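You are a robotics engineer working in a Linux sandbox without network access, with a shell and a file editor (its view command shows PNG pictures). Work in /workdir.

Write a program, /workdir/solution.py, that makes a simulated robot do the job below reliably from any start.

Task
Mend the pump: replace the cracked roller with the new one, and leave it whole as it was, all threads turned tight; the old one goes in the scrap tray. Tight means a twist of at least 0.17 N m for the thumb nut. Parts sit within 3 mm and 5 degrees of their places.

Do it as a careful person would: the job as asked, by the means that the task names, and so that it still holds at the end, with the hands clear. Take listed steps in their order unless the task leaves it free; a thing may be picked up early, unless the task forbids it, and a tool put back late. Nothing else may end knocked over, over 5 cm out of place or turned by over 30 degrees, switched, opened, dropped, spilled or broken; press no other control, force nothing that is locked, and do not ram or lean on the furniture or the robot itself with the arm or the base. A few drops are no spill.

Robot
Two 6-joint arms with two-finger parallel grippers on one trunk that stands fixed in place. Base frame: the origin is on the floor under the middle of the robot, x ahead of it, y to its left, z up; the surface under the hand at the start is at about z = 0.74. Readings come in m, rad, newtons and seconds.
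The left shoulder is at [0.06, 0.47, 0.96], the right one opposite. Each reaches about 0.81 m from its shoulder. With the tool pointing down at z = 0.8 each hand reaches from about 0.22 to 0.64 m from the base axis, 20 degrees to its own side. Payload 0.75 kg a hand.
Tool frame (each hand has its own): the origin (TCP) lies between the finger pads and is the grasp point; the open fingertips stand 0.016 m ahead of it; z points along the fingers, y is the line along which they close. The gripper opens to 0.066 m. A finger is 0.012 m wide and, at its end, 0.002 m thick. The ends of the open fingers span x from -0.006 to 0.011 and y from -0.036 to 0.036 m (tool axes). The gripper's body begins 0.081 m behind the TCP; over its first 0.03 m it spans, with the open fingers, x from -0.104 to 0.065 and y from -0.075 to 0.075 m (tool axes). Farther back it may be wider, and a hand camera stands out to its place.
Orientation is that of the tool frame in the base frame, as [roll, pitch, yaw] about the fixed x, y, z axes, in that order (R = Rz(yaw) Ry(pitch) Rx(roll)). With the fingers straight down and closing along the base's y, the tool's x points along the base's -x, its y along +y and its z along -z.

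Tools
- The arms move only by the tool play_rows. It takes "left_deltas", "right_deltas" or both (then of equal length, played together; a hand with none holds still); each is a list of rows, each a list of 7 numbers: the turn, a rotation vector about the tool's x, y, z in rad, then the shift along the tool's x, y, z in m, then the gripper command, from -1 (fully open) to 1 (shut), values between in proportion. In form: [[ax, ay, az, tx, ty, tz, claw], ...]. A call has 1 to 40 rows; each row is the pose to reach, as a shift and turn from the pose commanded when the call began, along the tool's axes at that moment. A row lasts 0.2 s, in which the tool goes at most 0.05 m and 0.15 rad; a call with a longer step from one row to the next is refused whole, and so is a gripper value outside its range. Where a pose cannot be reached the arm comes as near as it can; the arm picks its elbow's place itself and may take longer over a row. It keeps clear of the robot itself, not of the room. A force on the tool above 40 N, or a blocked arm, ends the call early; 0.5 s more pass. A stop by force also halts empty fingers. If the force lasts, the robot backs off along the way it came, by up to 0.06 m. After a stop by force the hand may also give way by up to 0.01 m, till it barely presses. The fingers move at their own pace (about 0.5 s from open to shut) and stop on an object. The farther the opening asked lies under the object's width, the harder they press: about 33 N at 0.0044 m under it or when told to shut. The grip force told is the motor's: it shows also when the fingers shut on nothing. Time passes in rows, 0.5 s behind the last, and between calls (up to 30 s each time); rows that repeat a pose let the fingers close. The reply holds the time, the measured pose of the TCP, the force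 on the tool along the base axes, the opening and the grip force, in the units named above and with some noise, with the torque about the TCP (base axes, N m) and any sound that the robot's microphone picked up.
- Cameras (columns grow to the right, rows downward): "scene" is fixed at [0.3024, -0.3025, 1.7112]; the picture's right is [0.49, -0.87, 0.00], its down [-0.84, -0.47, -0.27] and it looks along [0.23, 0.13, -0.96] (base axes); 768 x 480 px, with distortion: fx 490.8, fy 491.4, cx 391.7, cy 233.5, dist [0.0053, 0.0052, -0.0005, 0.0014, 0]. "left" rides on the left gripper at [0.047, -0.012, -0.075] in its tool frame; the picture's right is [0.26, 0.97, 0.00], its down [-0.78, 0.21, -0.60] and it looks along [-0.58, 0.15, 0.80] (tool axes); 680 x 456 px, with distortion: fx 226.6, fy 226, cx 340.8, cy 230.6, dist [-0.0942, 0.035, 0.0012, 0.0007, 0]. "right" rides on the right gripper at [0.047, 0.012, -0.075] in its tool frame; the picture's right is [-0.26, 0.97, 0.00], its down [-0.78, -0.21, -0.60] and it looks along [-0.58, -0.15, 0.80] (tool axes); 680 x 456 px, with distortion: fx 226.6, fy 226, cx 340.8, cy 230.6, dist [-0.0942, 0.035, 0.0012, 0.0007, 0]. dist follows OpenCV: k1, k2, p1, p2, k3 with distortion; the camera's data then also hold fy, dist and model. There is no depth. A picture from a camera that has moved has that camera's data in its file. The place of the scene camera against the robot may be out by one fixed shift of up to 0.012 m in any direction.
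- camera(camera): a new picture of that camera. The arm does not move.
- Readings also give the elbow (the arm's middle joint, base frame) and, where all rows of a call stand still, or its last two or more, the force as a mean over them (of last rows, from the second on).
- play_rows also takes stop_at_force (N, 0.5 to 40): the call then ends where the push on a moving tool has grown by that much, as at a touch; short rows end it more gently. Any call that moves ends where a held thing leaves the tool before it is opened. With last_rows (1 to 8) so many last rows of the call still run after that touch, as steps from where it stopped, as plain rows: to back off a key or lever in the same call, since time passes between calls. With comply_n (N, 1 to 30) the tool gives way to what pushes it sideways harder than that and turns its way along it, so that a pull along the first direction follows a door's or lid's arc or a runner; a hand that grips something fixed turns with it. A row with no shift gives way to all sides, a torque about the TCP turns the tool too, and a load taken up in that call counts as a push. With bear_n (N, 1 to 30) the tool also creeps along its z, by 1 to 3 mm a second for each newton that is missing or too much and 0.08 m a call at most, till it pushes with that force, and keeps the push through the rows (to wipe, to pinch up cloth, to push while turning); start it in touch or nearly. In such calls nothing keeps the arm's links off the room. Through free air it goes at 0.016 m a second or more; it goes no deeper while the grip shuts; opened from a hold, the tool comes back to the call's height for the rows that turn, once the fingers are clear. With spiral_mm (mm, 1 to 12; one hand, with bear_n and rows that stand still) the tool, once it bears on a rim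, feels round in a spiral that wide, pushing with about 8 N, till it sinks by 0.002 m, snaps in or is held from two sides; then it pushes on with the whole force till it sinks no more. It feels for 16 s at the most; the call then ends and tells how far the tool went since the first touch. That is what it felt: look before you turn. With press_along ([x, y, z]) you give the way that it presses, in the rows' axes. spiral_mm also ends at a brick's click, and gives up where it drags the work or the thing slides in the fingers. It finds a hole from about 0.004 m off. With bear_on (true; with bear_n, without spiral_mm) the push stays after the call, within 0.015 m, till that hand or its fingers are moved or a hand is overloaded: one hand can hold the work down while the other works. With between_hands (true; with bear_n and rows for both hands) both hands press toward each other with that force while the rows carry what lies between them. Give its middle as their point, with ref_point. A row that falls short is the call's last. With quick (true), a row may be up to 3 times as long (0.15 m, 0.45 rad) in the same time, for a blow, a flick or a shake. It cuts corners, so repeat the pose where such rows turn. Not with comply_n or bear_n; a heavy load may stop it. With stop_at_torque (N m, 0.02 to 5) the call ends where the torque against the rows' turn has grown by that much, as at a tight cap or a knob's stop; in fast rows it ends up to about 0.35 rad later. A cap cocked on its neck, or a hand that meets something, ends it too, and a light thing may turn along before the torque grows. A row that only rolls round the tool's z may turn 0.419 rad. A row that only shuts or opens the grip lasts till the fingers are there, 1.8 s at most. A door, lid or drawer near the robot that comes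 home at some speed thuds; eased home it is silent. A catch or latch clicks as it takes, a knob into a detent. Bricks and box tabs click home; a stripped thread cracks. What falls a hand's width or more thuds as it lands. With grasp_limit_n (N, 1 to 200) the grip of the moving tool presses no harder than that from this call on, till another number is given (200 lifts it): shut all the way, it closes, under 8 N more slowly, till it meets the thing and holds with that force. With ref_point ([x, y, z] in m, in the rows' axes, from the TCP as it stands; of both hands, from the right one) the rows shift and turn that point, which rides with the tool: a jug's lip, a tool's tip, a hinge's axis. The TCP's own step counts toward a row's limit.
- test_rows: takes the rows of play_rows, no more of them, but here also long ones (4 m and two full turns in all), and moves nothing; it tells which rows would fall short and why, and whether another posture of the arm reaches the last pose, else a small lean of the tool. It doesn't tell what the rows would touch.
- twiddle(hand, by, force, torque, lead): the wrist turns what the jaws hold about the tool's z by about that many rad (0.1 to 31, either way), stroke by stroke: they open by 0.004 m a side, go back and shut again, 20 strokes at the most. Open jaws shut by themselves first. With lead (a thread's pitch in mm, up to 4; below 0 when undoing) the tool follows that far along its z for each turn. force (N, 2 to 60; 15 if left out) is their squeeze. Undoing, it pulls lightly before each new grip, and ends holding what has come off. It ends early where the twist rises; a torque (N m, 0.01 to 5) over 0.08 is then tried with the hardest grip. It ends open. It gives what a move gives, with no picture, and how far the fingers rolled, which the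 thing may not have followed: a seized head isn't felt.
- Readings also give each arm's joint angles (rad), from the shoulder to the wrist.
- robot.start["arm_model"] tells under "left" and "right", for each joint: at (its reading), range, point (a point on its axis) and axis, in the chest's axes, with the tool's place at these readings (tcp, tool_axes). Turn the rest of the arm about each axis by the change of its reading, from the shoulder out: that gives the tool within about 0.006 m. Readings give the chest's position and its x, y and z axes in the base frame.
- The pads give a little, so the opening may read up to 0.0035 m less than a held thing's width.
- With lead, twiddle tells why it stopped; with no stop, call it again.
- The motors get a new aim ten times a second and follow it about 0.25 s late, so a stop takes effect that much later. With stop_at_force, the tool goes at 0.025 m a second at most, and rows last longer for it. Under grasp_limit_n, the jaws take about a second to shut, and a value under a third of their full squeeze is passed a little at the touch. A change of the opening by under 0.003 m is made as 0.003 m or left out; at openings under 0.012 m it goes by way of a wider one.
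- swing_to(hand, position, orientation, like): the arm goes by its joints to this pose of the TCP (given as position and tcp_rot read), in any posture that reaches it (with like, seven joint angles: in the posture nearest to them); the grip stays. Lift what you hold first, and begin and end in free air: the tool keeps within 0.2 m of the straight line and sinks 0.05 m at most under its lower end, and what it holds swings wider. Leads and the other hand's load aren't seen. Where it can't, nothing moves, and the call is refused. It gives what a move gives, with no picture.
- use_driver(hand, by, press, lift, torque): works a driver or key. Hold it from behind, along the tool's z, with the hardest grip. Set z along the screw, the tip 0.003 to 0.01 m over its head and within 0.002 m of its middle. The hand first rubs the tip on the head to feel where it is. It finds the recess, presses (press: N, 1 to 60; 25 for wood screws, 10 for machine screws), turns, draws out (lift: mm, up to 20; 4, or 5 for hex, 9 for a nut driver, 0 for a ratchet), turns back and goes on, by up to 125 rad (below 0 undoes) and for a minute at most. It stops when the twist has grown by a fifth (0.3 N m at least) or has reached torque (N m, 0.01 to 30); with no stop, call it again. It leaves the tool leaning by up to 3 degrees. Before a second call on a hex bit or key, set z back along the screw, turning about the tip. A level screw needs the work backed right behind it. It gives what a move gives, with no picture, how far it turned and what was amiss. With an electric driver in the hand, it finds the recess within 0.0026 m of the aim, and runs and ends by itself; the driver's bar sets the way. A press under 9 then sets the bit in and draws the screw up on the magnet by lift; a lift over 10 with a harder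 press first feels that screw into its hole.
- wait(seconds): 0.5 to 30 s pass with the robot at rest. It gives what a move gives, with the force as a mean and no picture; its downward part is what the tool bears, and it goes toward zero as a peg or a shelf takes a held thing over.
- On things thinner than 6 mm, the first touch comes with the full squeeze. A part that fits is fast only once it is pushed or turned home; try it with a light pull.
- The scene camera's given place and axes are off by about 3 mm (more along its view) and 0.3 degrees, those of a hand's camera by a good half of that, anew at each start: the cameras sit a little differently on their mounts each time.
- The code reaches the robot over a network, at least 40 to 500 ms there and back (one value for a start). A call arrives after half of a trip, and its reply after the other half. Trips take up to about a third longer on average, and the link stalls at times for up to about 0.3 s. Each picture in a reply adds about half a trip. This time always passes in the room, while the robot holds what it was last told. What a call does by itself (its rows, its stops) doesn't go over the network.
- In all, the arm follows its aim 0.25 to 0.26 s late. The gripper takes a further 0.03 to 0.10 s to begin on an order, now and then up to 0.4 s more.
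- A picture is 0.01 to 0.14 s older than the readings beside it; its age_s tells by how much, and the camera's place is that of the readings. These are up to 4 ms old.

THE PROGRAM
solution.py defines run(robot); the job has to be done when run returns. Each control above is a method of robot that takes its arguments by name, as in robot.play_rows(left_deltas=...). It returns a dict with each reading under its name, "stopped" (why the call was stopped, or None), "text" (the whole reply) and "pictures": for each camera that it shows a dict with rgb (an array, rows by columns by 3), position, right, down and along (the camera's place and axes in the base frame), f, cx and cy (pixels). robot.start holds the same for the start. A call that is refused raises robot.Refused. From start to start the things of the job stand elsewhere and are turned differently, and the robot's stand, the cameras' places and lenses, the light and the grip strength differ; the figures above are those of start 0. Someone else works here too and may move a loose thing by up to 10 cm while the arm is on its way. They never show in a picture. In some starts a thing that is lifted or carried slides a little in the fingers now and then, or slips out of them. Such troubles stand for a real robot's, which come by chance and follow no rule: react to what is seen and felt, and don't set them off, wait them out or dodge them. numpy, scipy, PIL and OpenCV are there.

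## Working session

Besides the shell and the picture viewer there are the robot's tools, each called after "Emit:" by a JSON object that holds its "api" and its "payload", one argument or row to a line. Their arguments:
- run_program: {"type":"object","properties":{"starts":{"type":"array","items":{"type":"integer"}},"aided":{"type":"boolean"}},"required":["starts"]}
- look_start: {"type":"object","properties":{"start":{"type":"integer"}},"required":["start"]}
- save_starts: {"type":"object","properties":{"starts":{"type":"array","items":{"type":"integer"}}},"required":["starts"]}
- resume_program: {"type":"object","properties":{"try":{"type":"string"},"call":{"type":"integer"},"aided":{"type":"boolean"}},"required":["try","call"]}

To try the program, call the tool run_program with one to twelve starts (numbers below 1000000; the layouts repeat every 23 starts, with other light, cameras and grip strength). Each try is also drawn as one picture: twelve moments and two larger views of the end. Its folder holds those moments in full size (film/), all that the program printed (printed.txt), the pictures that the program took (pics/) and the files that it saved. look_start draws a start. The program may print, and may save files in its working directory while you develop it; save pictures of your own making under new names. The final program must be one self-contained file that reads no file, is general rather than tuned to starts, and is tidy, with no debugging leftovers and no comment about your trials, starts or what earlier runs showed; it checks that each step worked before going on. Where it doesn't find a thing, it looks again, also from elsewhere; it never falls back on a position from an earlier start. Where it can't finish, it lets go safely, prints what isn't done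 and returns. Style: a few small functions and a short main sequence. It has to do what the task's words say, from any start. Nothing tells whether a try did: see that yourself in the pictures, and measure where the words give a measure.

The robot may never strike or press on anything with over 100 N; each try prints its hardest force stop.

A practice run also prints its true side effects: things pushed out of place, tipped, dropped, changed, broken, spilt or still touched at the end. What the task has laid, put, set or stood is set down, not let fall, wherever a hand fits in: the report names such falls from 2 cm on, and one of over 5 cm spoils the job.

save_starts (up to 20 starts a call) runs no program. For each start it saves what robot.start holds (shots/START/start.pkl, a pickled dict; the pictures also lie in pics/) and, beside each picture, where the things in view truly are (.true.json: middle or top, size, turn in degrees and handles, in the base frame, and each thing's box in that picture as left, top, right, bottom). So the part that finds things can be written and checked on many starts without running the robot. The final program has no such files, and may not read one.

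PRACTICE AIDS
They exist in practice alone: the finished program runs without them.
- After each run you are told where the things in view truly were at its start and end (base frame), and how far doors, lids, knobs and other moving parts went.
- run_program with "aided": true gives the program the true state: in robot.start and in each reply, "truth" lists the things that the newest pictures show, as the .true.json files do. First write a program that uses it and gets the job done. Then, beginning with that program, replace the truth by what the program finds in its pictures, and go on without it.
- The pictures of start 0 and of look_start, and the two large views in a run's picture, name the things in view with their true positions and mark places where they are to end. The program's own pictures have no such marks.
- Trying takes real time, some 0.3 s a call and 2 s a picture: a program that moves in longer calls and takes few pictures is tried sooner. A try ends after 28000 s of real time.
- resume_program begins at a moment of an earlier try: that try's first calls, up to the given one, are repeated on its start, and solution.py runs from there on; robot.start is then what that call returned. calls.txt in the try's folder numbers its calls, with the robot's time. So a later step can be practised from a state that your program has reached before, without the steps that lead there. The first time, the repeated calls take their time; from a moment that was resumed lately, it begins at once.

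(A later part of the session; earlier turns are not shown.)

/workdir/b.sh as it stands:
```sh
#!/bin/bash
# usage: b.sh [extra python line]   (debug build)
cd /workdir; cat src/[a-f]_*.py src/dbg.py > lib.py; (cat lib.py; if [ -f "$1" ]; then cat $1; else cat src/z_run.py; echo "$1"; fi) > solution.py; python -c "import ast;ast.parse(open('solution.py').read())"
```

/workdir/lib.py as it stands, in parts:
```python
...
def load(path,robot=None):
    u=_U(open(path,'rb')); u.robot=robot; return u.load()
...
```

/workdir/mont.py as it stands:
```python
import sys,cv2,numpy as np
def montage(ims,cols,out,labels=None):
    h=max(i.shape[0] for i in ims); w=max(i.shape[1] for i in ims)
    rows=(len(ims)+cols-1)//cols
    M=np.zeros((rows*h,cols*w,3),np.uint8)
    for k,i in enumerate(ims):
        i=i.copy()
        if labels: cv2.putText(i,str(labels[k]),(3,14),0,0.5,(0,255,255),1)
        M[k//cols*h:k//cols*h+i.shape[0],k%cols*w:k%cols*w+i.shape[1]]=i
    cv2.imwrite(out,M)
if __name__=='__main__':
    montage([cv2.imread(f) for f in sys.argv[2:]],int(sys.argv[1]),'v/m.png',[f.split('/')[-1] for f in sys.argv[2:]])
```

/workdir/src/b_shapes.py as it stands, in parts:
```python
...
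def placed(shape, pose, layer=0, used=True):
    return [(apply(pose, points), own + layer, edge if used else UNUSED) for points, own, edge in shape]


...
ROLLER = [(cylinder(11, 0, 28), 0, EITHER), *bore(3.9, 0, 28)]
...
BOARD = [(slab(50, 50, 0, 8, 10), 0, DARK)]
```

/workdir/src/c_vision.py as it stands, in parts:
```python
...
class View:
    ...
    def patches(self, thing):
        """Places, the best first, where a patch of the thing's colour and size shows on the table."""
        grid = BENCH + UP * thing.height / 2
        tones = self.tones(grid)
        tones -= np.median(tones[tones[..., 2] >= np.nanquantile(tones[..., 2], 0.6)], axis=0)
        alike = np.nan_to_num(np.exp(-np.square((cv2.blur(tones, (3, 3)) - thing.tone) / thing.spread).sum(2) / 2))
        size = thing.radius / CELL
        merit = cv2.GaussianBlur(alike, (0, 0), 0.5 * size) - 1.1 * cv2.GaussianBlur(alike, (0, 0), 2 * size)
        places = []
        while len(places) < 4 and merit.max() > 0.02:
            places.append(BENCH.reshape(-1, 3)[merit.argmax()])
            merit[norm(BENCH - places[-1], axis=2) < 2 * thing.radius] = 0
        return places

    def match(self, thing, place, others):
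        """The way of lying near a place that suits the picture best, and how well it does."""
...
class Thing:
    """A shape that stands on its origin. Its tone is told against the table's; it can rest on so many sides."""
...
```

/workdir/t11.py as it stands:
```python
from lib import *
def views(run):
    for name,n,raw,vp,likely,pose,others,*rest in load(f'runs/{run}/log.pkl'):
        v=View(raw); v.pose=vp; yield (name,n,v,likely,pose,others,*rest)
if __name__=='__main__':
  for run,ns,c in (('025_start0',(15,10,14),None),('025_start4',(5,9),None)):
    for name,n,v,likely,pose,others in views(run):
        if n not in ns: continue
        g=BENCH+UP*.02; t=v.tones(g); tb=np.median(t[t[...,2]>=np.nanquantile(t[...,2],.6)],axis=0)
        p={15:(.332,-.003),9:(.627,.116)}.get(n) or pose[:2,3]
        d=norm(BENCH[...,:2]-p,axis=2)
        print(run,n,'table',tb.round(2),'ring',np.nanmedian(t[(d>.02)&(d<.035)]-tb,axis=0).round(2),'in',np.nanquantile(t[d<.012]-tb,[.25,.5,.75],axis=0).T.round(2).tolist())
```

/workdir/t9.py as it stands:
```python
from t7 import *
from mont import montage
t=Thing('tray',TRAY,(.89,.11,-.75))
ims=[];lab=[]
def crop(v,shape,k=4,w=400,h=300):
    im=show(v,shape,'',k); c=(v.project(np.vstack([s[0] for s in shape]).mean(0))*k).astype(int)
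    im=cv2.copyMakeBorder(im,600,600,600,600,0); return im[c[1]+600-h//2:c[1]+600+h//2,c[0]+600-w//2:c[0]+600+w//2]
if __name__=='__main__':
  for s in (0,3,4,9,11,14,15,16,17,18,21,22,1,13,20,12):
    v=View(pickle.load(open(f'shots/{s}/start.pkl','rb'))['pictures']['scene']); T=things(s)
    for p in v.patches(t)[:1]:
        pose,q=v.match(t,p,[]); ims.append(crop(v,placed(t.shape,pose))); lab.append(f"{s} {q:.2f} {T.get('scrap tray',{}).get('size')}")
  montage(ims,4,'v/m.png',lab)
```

Emit:
{"api": "run_program", "payload": {
  "starts": [4,8],
  "aided": true
}}

```text
start 4: the program ran to its end; ended at 177 s after 96 calls; force stops 0; side effects: none; picture: runs/026_start4/film.png
truly, at the start (base frame, m): dosing pump housing middle [0.455, -0.143, 0.801], turned -126.0 degrees; pump roller middle [0.47, -0.132, 0.82], turned -126.0 degrees; new roller middle [0.636, 0.119, 0.751], turned -94.0 degrees; roller bridge middle [0.46, -0.146, 0.84], turned -126.0 degrees; pump cover middle [0.46, -0.146, 0.841], turned -126.0 degrees; thumb nut middle [0.496, -0.097, 0.86], turned -126.0 degrees; thumb nut middle [0.425, -0.196, 0.86], turned -126.0 degrees; cracked roller middle [0.45, -0.16, 0.82], turned -126.0 degrees; scrap tray top [0.629, -0.381, 0.744], turned -110.0 degrees; doser spares board middle [0.568, 0.155, 0.75], turned -93.0 degrees
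truly, at the end (base frame, m): dosing pump housing middle [0.455, -0.143, 0.801], turned -126.0 degrees; pump roller middle [0.47, -0.132, 0.82], turned -126.0 degrees; new roller middle [0.636, 0.119, 0.751], turned -94.0 degrees; roller bridge middle [0.46, -0.146, 0.84], turned -126.0 degrees; pump cover middle [0.46, -0.146, 0.841], turned -126.0 degrees; thumb nut middle [0.496, -0.097, 0.86], turned -126.0 degrees; thumb nut middle [0.425, -0.196, 0.86], turned -126.0 degrees; cracked roller middle [0.45, -0.16, 0.82], turned -126.0 degrees; scrap tray top [0.629, -0.381, 0.744], turned -110.0 degrees; scrap tray middle [0.629, -0.381, 0.752], turned -110.0 degrees
70.1]
== CHECKPOINT 1 call 10 t 12.4
  sight [ 6.2 -2.7 -0. ][ 0.  -1.4  2.1] 0.96 chi 1
 find new roller 0 0 0
 find new roller 0 0 0
 find new roller 0 0 0
 find new roller 0 0 0
  sight [ 5.2 -5.4  1.6][0.1 0.1 2.6] 0.96 chi 2
 find new roller 0 0 0
 find new roller 0 0 0
 find new roller 0 0 0
 find new roller 0 0 0
 find new roller 0 0 0
 find new roller 0 0 0
 find new roller 0 0 0
 find new roller 0 0 0
 find new roller 0 0 0
 find new roller 0 0 0
 find new roller 0 0 0
 find new roller 0 0 0
Trouble: the new roller is nowhere to be seen.
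trouble t 94.6 p [253.4 -58.5 930.9] op 0.0659 F [-3.2 -5.3 -1.9] M [-0.06  0.05  0.01] gf 0.1 []
   T dosing pump housing [0.455, -0.143, 0.801] -126.0 0;   T pump roller [0.47, -0.132, 0.82] -126.0 0;   T new roller [0.636, 0.119, 0.751] -94.0 90;   T roller bridge [0.46, -0.146, 0.84] -126.0 0;   T pump cover [0.46, -0.146, 0.841] -126.0 0;   T thumb nut [0.496, -0.097, 0.86] -126.0 0;   T thumb nut [0.425, -0.196, 0.86] -126.0 0;   T cracked roller [0.45, -0.16, 0.82] -126.0 0;   T doser spares board [0.568, 0.155, 0.75] -93.0 0;
 find pump 2 0.93 [ 466.6 -151.   741.2][-0.  -0.  54.6]
PUMP [ 466.6 -151.   740. ][ 0.   0.  54.6]
 find new roller 0 0 0
 find new roller 0 0 0
 find new roller 0 0 0
 find new roller 0 0 0
 find new roller 0 0 0
 find new roller 0 0 0
 find new roller 0 0 0
 find new roller 0 0 0
 find new roller 0 0 0
 find new roller 0 0 0
 find new roller 0 0 0
 find new roller 0 0 0
 find new roller 0 0 0
 find new roller 0 0 0
 find new roller 0 0 0
 find new roller 0 0 0
Trouble: the new roller is nowhere to be seen.
trouble t 171.4 p [252.8 -59.1 929.9] op 0.0659 F [-1.2 -6.5 -2.7] M [-0.01  0.03 -0.03] gf 0.1 []
   T dosing pump housing [0.455, -0.143, 0.801] -126.0 0;   T pump roller [0.47, -0.132, 0.82] -126.0 0;   T new roller [0.636, 0.119, 0.751] -94.0 90;   T roller bridge [0.46, -0.146, 0.84] -126.0 0;   T pump cover [0.46, -0.146, 0.841] -126.0 0;   T thumb nut [0.496, -0.097, 0.86] -126.0 0;   T thumb nut [0.425, -0.196, 0.86] -126.0 0;   T cracked roller [0.45, -0.16, 0.82] -126.0 0;   T doser spares board [0.568, 0.155, 0.75] -93.0 0;
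Not done: lay the new roller ready; unscrew a thumb nut; take it off; unscrew a thumb nut; take it off; take off the cover; take off the bridge; tell which roller is cracked; put it in the scrap tray; mount the new roller; mount the bridge; mount the cover; set a thumb nut on; turn it tight; set a thumb nut on; turn it tight; check the scrap tray.

start 8: the program ran to its end; ended at 223 s after 104 calls; force stops 0; side effects: none; picture: runs/026_start8/film.png
truly, at the start (base frame, m): dosing pump housing middle [0.46, -0.059, 0.801], turned -83.0 degrees; pump roller middle [0.463, -0.041, 0.82], turned -83.0 degrees; new roller middle [0.564, 0.263, 0.751], turned -10.0 degrees; roller bridge middle [0.466, -0.058, 0.84], turned -83.0 degrees; pump cover middle [0.466, -0.058, 0.841], turned -83.0 degrees; thumb nut middle [0.458, 0.002, 0.86], turned -83.0 degrees; thumb nut middle [0.473, -0.119, 0.86], turned -83.0 degrees; cracked roller middle [0.468, -0.075, 0.82], turned -83.0 degrees; scrap tray top [0.546, -0.304, 0.744], turned -87.0 degrees; scrap tray middle [0.546, -0.304, 0.752], turned -87.0 degrees; doser spares board middle [0.549, 0.196, 0.75], turned -97.0 degrees
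truly, at the end (base frame, m): dosing pump housing middle [0.46, -0.059, 0.801], turned -83.0 degrees; pump roller middle [0.463, -0.041, 0.82], turned -83.0 degrees; new roller middle [0.564, 0.263, 0.751], turned -10.0 degrees; roller bridge middle [0.466, -0.058, 0.84], turned -83.0 degrees; pump cover middle [0.466, -0.058, 0.841], turned -83.0 degrees; thumb nut middle [0.458, 0.002, 0.86], turned -83.0 degrees; thumb nut middle [0.473, -0.119, 0.86], turned -83.0 degrees; cracked roller middle [0.468, -0.075, 0.82], turned -83.0 degrees; scrap tray top [0.546, -0.304, 0.744], turned -87.0 degrees; scrap tray middle [0.546, -0.304, 0.752], turned -87.0 degrees; doser spares board middle [0.549, 0.196, 0.75], turned -97.0 degrees
ght [-1.5  5.9 -0.2][ 0.3 -3.7  3.7] 0.97 chi 8
 find new roller 0 0 0
 find new roller 0 0 0
 find new roller 0 0 0
 find new roller 0 0 0
 find new roller 0 0 0
 find new roller 0 0 0
 find new roller 0 0 0
 find new roller 0 0 0
 find new roller 0 0 0
 find new roller 0 0 0
 find new roller 0 0 0
 find new roller 0 0 0
 find new roller 0 0 0
 find new roller 0 0 0
 find new roller 0 0 0
Trouble: the new roller is nowhere to be seen.
trouble t 111.6 p [249.9 -57.6 927.6] op 0.0661 F [ -4.7 -11.4  -4.7] M [ 0.28 -0.15 -0.02] gf 0.1 []
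   T dosing pump housing [0.46, -0.059, 0.801] -83.0 0;   T pump roller [0.463, -0.041, 0.82] -83.0 0;   T new roller [0.564, 0.263, 0.751] -10.0 90;   T roller bridge [0.466, -0.058, 0.84] -83.0 0;   T pump cover [0.466, -0.058, 0.841] -83.0 0;   T thumb nut [0.458, 0.002, 0.86] -83.0 0;   T thumb nut [0.473, -0.119, 0.86] -83.0 0;   T cracked roller [0.468, -0.075, 0.82] -83.0 0;   T doser spares board [0.549, 0.196, 0.75] -97.0 0;   T scrap tray [0.546, -0.304, 0.752] -87.0 0;
 find pump 4 0.84 [465.3 -59.9 738.7][ 0.   0.  97.2]
PUMP [465.3 -59.9 740. ][  0.    0.  -82.8]
 find new roller 0 0 0
 find new roller 0 0 0
 find new roller 0 0 0
 find new roller 0 0 0
 find new roller 0 0 0
 find new roller 0 0 0
 find new roller 0 0 0
 find new roller 0 0 0
 find new roller 0 0 0
 find new roller 0 0 0
 find new roller 0 0 0
 find new roller 0 0 0
 find new roller 0 0 0
 find new roller 0 0 0
 find new roller 0 0 0
 find new roller 0 0 0
 find new roller 0 0 0
Trouble: the new roller is nowhere to be seen.
trouble t 217.6 p [250.7 -57.4 929.4] op 0.0661 F [ -5.2 -11.   -5.4] M [ 0.3  -0.16  0.02] gf 0.0 []
   T dosing pump housing [0.46, -0.059, 0.801] -83.0 0;   T pump roller [0.463, -0.041, 0.82] -83.0 0;   T new roller [0.564, 0.263, 0.751] -10.0 90;   T roller bridge [0.466, -0.058, 0.84] -83.0 0;   T pump cover [0.466, -0.058, 0.841] -83.0 0;   T thumb nut [0.458, 0.002, 0.86] -83.0 0;   T thumb nut [0.473, -0.119, 0.86] -83.0 0;   T cracked roller [0.468, -0.075, 0.82] -83.0 0;   T doser spares board [0.549, 0.196, 0.75] -97.0 0;   T scrap tray [0.546, -0.304, 0.752] -87.0 0;
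Not done: lay the new roller ready; unscrew a thumb nut; take it off; unscrew a thumb nut; take it off; take off the cover; take off the bridge; tell which roller is cracked; put it in the scrap tray; mount the new roller; mount the bridge; mount the cover; set a thumb nut on; turn it tight; set a thumb nut on; turn it tight; check the scrap tray.
```

```bash
cd /workdir && sed -i 's/cv2.blur(tones, (3, 3))/cv2.GaussianBlur(tones, (3, 3), 0)/' src/c_vision.py && ./b.sh "STOP=2;TRIES=2"; cat > t12.py <<'E'
from t11 import *
import sys
from mont import montage
from t9 import crop
t=Thing('roller',ROLLER,(-.03,.09,0),2); ims=[];lab=[]
for run,P,N in (('025_start0',[(.595,.149),(.332,-.003)],32),('026_start4',[(.627,.116)],21),('026_start8',[(.564,.263)],21),('025_start4',[(.627,.116)],12)):
    for name,n,v,likely,pose,others,*_ in views(run):
        if name!='find new roller' or n>N: continue
        out=''
        for p in v.patches(t):
            sz=v.f*t.radius/norm(p-v.pose[:3,3])
            if sz<7: continue
            pose,q=v.match(t,p,others); d=min(norm(pose[:2,3]-x) for x in P)
            out+=f' {"T" if d<.035 else "f"}{q:.2f}{"u" if pose[2,2]>.7 else "l"}'
            if d<.035 or q>.66: ims.append(crop(v,placed(t.shape,pose),5,200,200)); lab.append(f'{run[-1]} {n} {q:.2f}')
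        if out: print(run[-1],n,out,end=' |')
    print()
montage(ims,8,'v/m.png',lab)
E
python t12.py
```

```text
0 5  f0.67l f0.45l f0.52l |0 6  f0.40l f0.48l f0.59l |0 7  f0.55l f0.52l |0 8  f0.39l f0.44l f0.42l |0 10  T0.98u f0.58l f0.83l |0 15  T0.94u |0 16  f0.48l f0.53l |0 17  f0.47l f0.44l f0.55l |0 18  f0.70l f0.68l f0.36u f0.69l |0 21  f0.48l f0.50l f0.48l |0 22  f0.58l f0.59l f0.47l |0 23  f0.29l f0.79l f0.71l f0.40u |0 26  f0.33l f0.48l f0.42l |0 29  f0.43l |0 30  f0.43u |0 31  f0.44l f0.48l |0 32  f0.45l f0.53l |
4 5  f0.00u f0.22u |4 8  f0.00u f0.65l f0.00u |4 9  T0.75l f0.68l f0.72l |4 10  f0.00u f0.31l |4 11  f0.31l |
8 8  f0.47l f0.54l f0.57l |8 9  f0.50l f0.44l f0.42l |8 10  f0.00u f0.00u |8 11  f0.00u |8 17  f0.47l f0.44l f0.48l |8 18  f0.00u f0.05l f0.00u |8 20  f0.00u |
4 5  T0.71l f0.65l f0.62l f0.52l |4 8  T0.62l f0.63l f0.69l f0.65l |4 9  T0.64l f0.69l f0.50l f0.29l |4 12  T0.97l f0.00u f0.21l f0.00u |
```

View /workdir/v/m.png

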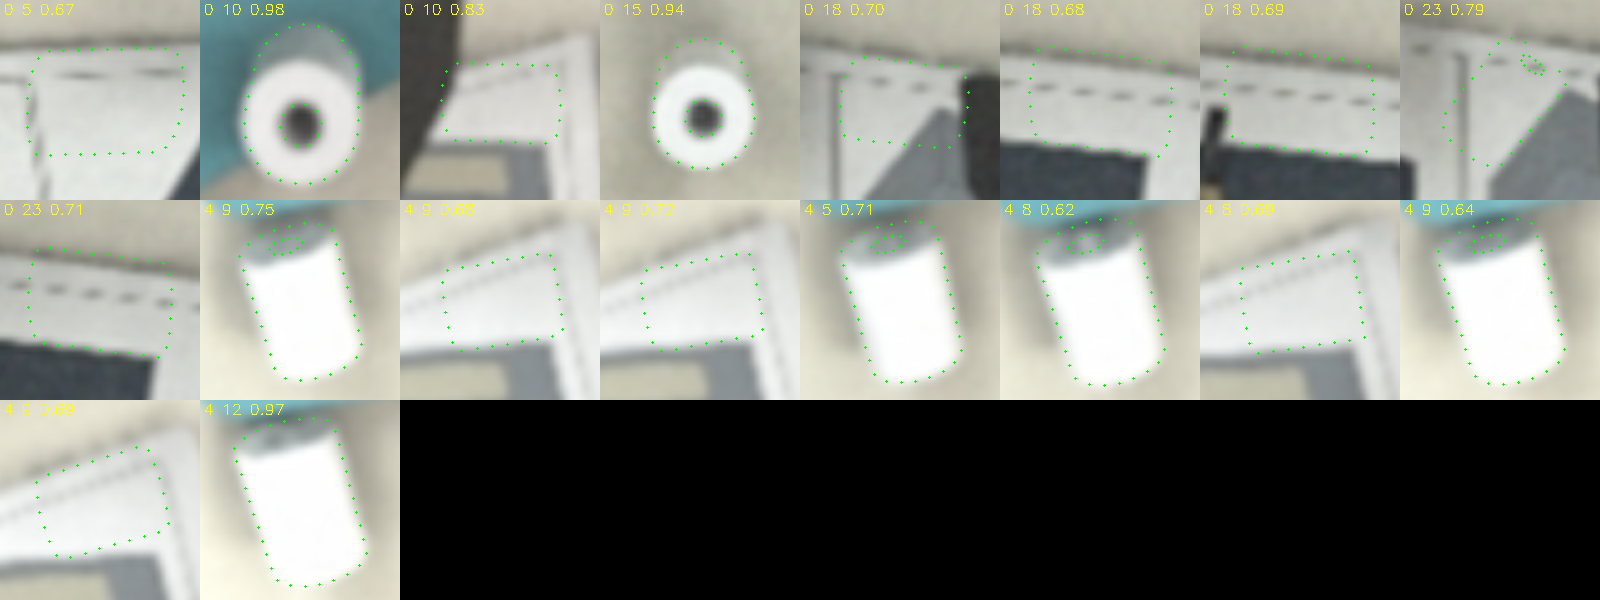

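```bash
cd /workdir && python - <<'E'
from t11 import *
from mont import montage
ims=[];lab=[]
for run,ns in (('026_start8',(3,5,6,7)),('026_start4',(3,5))):
  for name,n,v,*_ in views(run):
    if n in ns: ims.append(v.raw['rgb'][...,::-1].astype(np.uint8)[:456,:680]); lab.append(f'{run} {n}')
    if n==3: print(v.patches(Thing('b',BOARD,(-0.56, 0.15, -0.5))))
montage(ims,3,'v/m.png',lab)
E
```

```text
[array([0.548, 0.194, 0.74 ])]
[array([0.578, 0.132, 0.74 ])]
```

View /workdir/v/m.png

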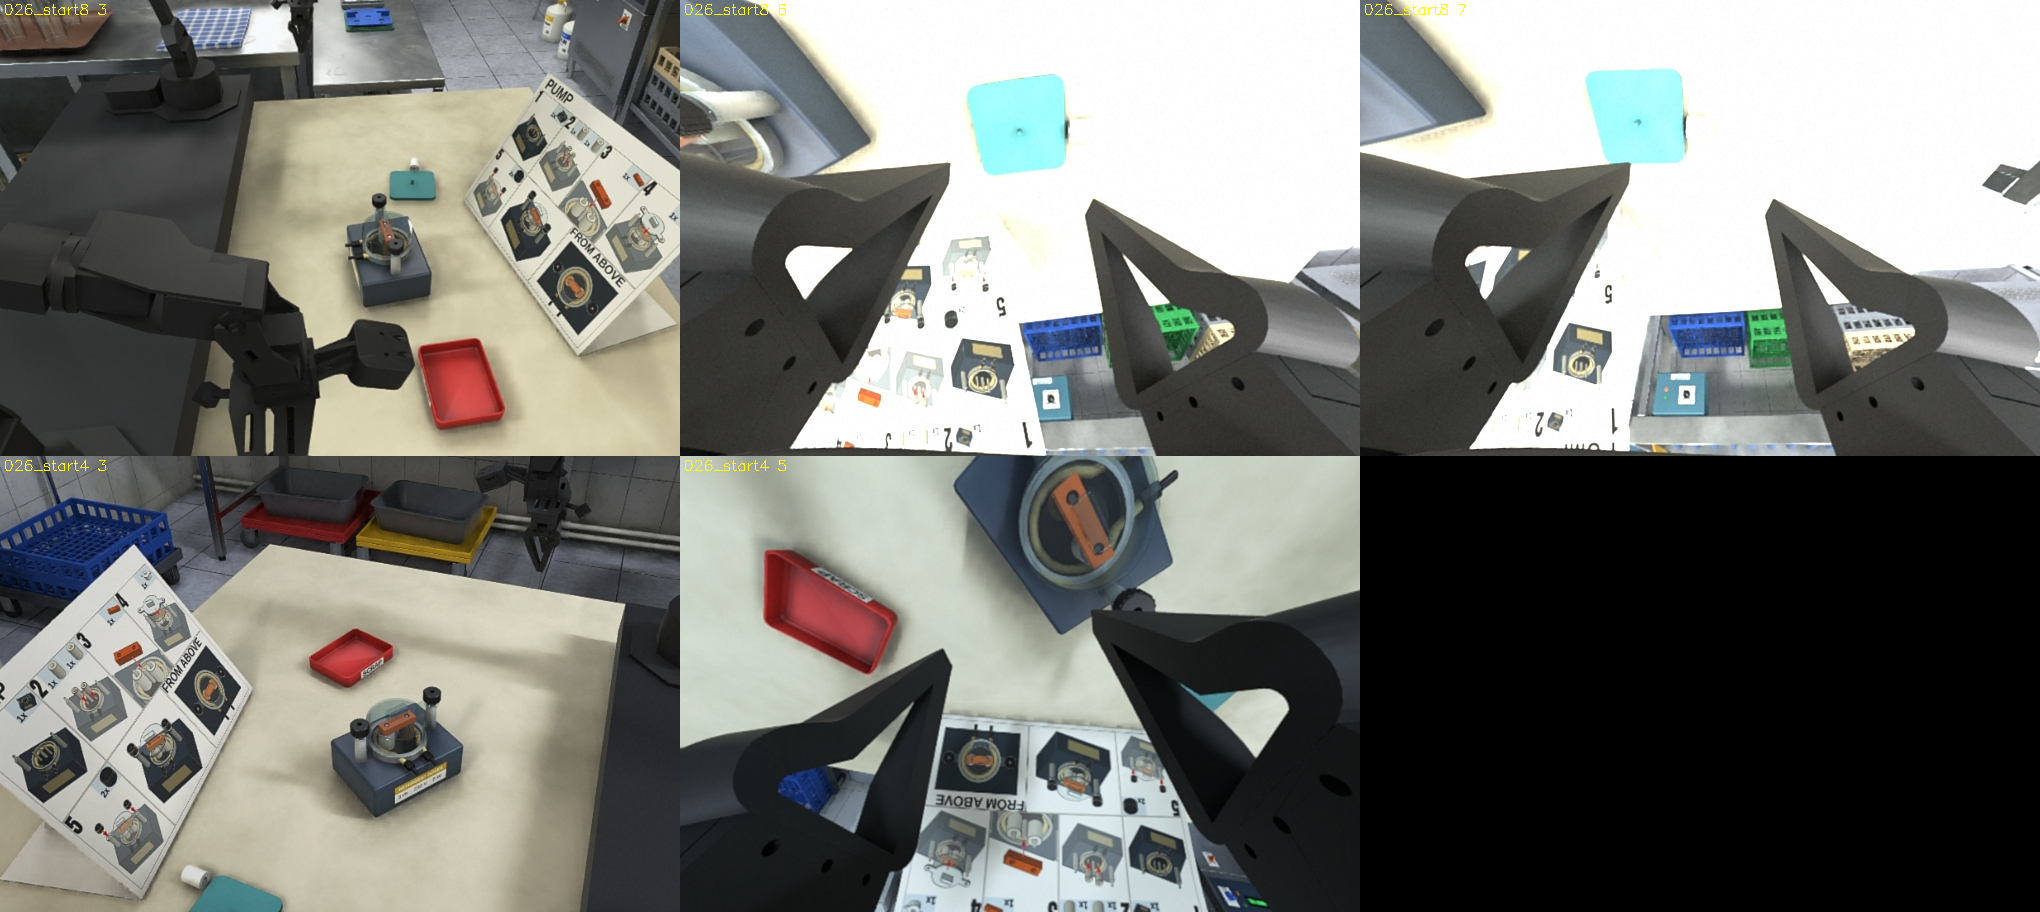

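Emit:
{"api": "save_starts", "payload": {
  "starts": [31,54,77,100,27,50,73,24,47,25,48,29,30,32,34,37,26,33,38,44]
}}

```text
shots/31: start.pkl, pics/000_scene.true.json, pics/000_right.true.json, pics/000_left.true.json
shots/54: start.pkl, pics/000_scene.true.json, pics/000_right.true.json, pics/000_left.true.json
shots/77: start.pkl, pics/000_scene.true.json, pics/000_right.true.json, pics/000_left.true.json
shots/100: start.pkl, pics/000_scene.true.json, pics/000_right.true.json, pics/000_left.true.json
shots/27: start.pkl, pics/000_scene.true.json, pics/000_right.true.json, pics/000_left.true.json
shots/50: start.pkl, pics/000_scene.true.json, pics/000_right.true.json, pics/000_left.true.json
shots/73: start.pkl, pics/000_scene.true.json, pics/000_right.true.json, pics/000_left.true.json
shots/24: start.pkl, pics/000_scene.true.json, pics/000_right.true.json, pics/000_left.true.json
shots/47: start.pkl, pics/000_scene.true.json, pics/000_right.true.json, pics/000_left.true.json
shots/25: start.pkl, pics/000_scene.true.json, pics/000_right.true.json, pics/000_left.true.json
shots/48: start.pkl, pics/000_scene.true.json, pics/000_right.true.json, pics/000_left.true.json
shots/29: start.pkl, pics/000_scene.true.json, pics/000_right.true.json, pics/000_left.true.json
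shots/30: start.pkl, pics/000_scene.true.json, pics/000_right.true.json, pics/000_left.true.json
shots/32: start.pkl, pics/000_scene.true.json, pics/000_right.true.json, pics/000_left.true.json
shots/34: start.pkl, pics/000_scene.true.json, pics/000_right.true.json, pics/000_left.true.json
shots/37: start.pkl, pics/000_scene.true.json, pics/000_right.true.json, pics/000_left.true.json
shots/26: start.pkl, pics/000_scene.true.json, pics/000_right.true.json, pics/000_left.true.json
shots/33: start.pkl, pics/000_scene.true.json, pics/000_right.true.json, pics/000_left.true.json
shots/38: start.pkl, pics/000_scene.true.json, pics/000_right.true.json, pics/000_left.true.json
shots/44: start.pkl, pics/000_scene.true.json, pics/000_right.true.json, pics/000_left.true.json
```

```bash
cd /workdir && python - <<'E'
import pickle,os,numpy as np,cv2
R={}
for s in sorted(map(int,os.listdir('shots'))):
    st=pickle.load(open(f'shots/{s}/start.pkl','rb'))
    o=f'{s}:'
    for c in ('left','right','scene'):
        im=st['pictures'][c]['rgb'].astype(float); g=im.mean(2)
        o+=f' {int(g.mean())}/{int(np.quantile(g,.9))}/{(im.min(2)>248).mean():.2f}'
    R.setdefault(s%23,[np.round(st['left_position'],2).tolist()]).append(o)
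for k,v in R.items(): print(*v,sep=' | ')
E
```

```text
[0.35, 0.02, 0.99] | 0: 112/198/0.00 99/184/0.00 154/232/0.02
[0.26, 0.12, 1.08] | 1: 112/226/0.01 112/199/0.00 113/203/0.00 | 24: 94/188/0.00 105/185/0.00 110/191/0.00 | 47: 99/182/0.00 96/175/0.00 101/183/0.00
[0.34, 0.08, 0.99] | 2: 127/221/0.00 111/200/0.00 117/207/0.00 | 25: 104/188/0.00 128/219/0.00 125/226/0.01 | 48: 111/212/0.00 140/244/0.01 117/204/0.00
[0.39, 0.23, 1.0] | 3: 120/214/0.00 99/184/0.00 110/200/0.00 | 26: 127/218/0.00 134/239/0.00 139/238/0.01
[0.29, 0.02, 1.06] | 4: 125/243/0.02 105/194/0.00 106/193/0.00 | 27: 84/173/0.00 101/183/0.00 113/198/0.00 | 50: 129/221/0.00 117/206/0.00 138/234/0.00 | 73: 136/253/0.14 123/233/0.01 135/229/0.00
[0.28, 0.09, 1.07] | 5: 92/183/0.00 120/218/0.01 123/215/0.00
[0.34, 0.09, 1.03] | 6: 102/183/0.00 101/188/0.00 111/190/0.00 | 29: 114/206/0.00 105/188/0.00 109/191/0.00
[0.36, 0.21, 1.02] | 7: 85/177/0.00 108/212/0.00 119/206/0.00 | 30: 127/242/0.00 126/214/0.00 132/232/0.00
[0.34, 0.11, 1.02] | 8: 175/255/0.47 100/175/0.00 115/199/0.00 | 31: 71/149/0.00 92/177/0.00 112/195/0.00 | 54: 103/191/0.00 130/231/0.00 114/198/0.00 | 77: 106/190/0.00 108/195/0.00 88/174/0.00 | 100: 126/219/0.00 136/238/0.00 131/233/0.00
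[0.34, 0.09, 1.0] | 9: 108/191/0.00 107/190/0.00 104/185/0.00 | 32: 118/225/0.00 100/202/0.00 112/191/0.00
[0.31, 0.18, 1.07] | 10: 98/196/0.00 125/221/0.00 123/229/0.01 | 33: 111/202/0.00 129/243/0.00 135/243/0.02
[0.35, 0.06, 0.99] | 11: 141/244/0.03 118/202/0.00 132/228/0.00 | 34: 104/200/0.00 97/191/0.00 97/164/0.00
[0.35, 0.05, 1.02] | 12: 85/162/0.00 120/215/0.00 83/153/0.00
[0.34, 0.11, 1.0] | 13: 115/209/0.00 113/215/0.00 140/244/0.03
[0.29, 0.05, 1.04] | 14: 130/250/0.07 130/237/0.00 130/211/0.00 | 37: 110/195/0.00 113/202/0.00 104/195/0.00
[0.33, 0.14, 1.0] | 15: 102/193/0.00 106/205/0.00 117/212/0.00 | 38: 99/185/0.00 101/191/0.01 118/201/0.00
[0.34, 0.1, 1.0] | 16: 126/230/0.01 86/167/0.00 127/218/0.00
[0.28, 0.06, 1.06] | 17: 89/182/0.00 105/190/0.00 103/186/0.00
[0.35, 0.05, 0.99] | 18: 92/173/0.00 102/188/0.00 114/171/0.00
[0.32, 0.15, 1.03] | 19: 106/195/0.00 113/217/0.00 128/228/0.00
[0.33, 0.12, 1.0] | 20: 119/206/0.00 133/252/0.09 126/199/0.00
[0.35, 0.06, 0.99] | 21: 102/211/0.00 103/190/0.00 91/184/0.00 | 44: 123/245/0.03 134/232/0.00 121/222/0.00
[0.35, 0.07, 1.02] | 22: 107/201/0.00 118/213/0.00 99/181/0.00
```

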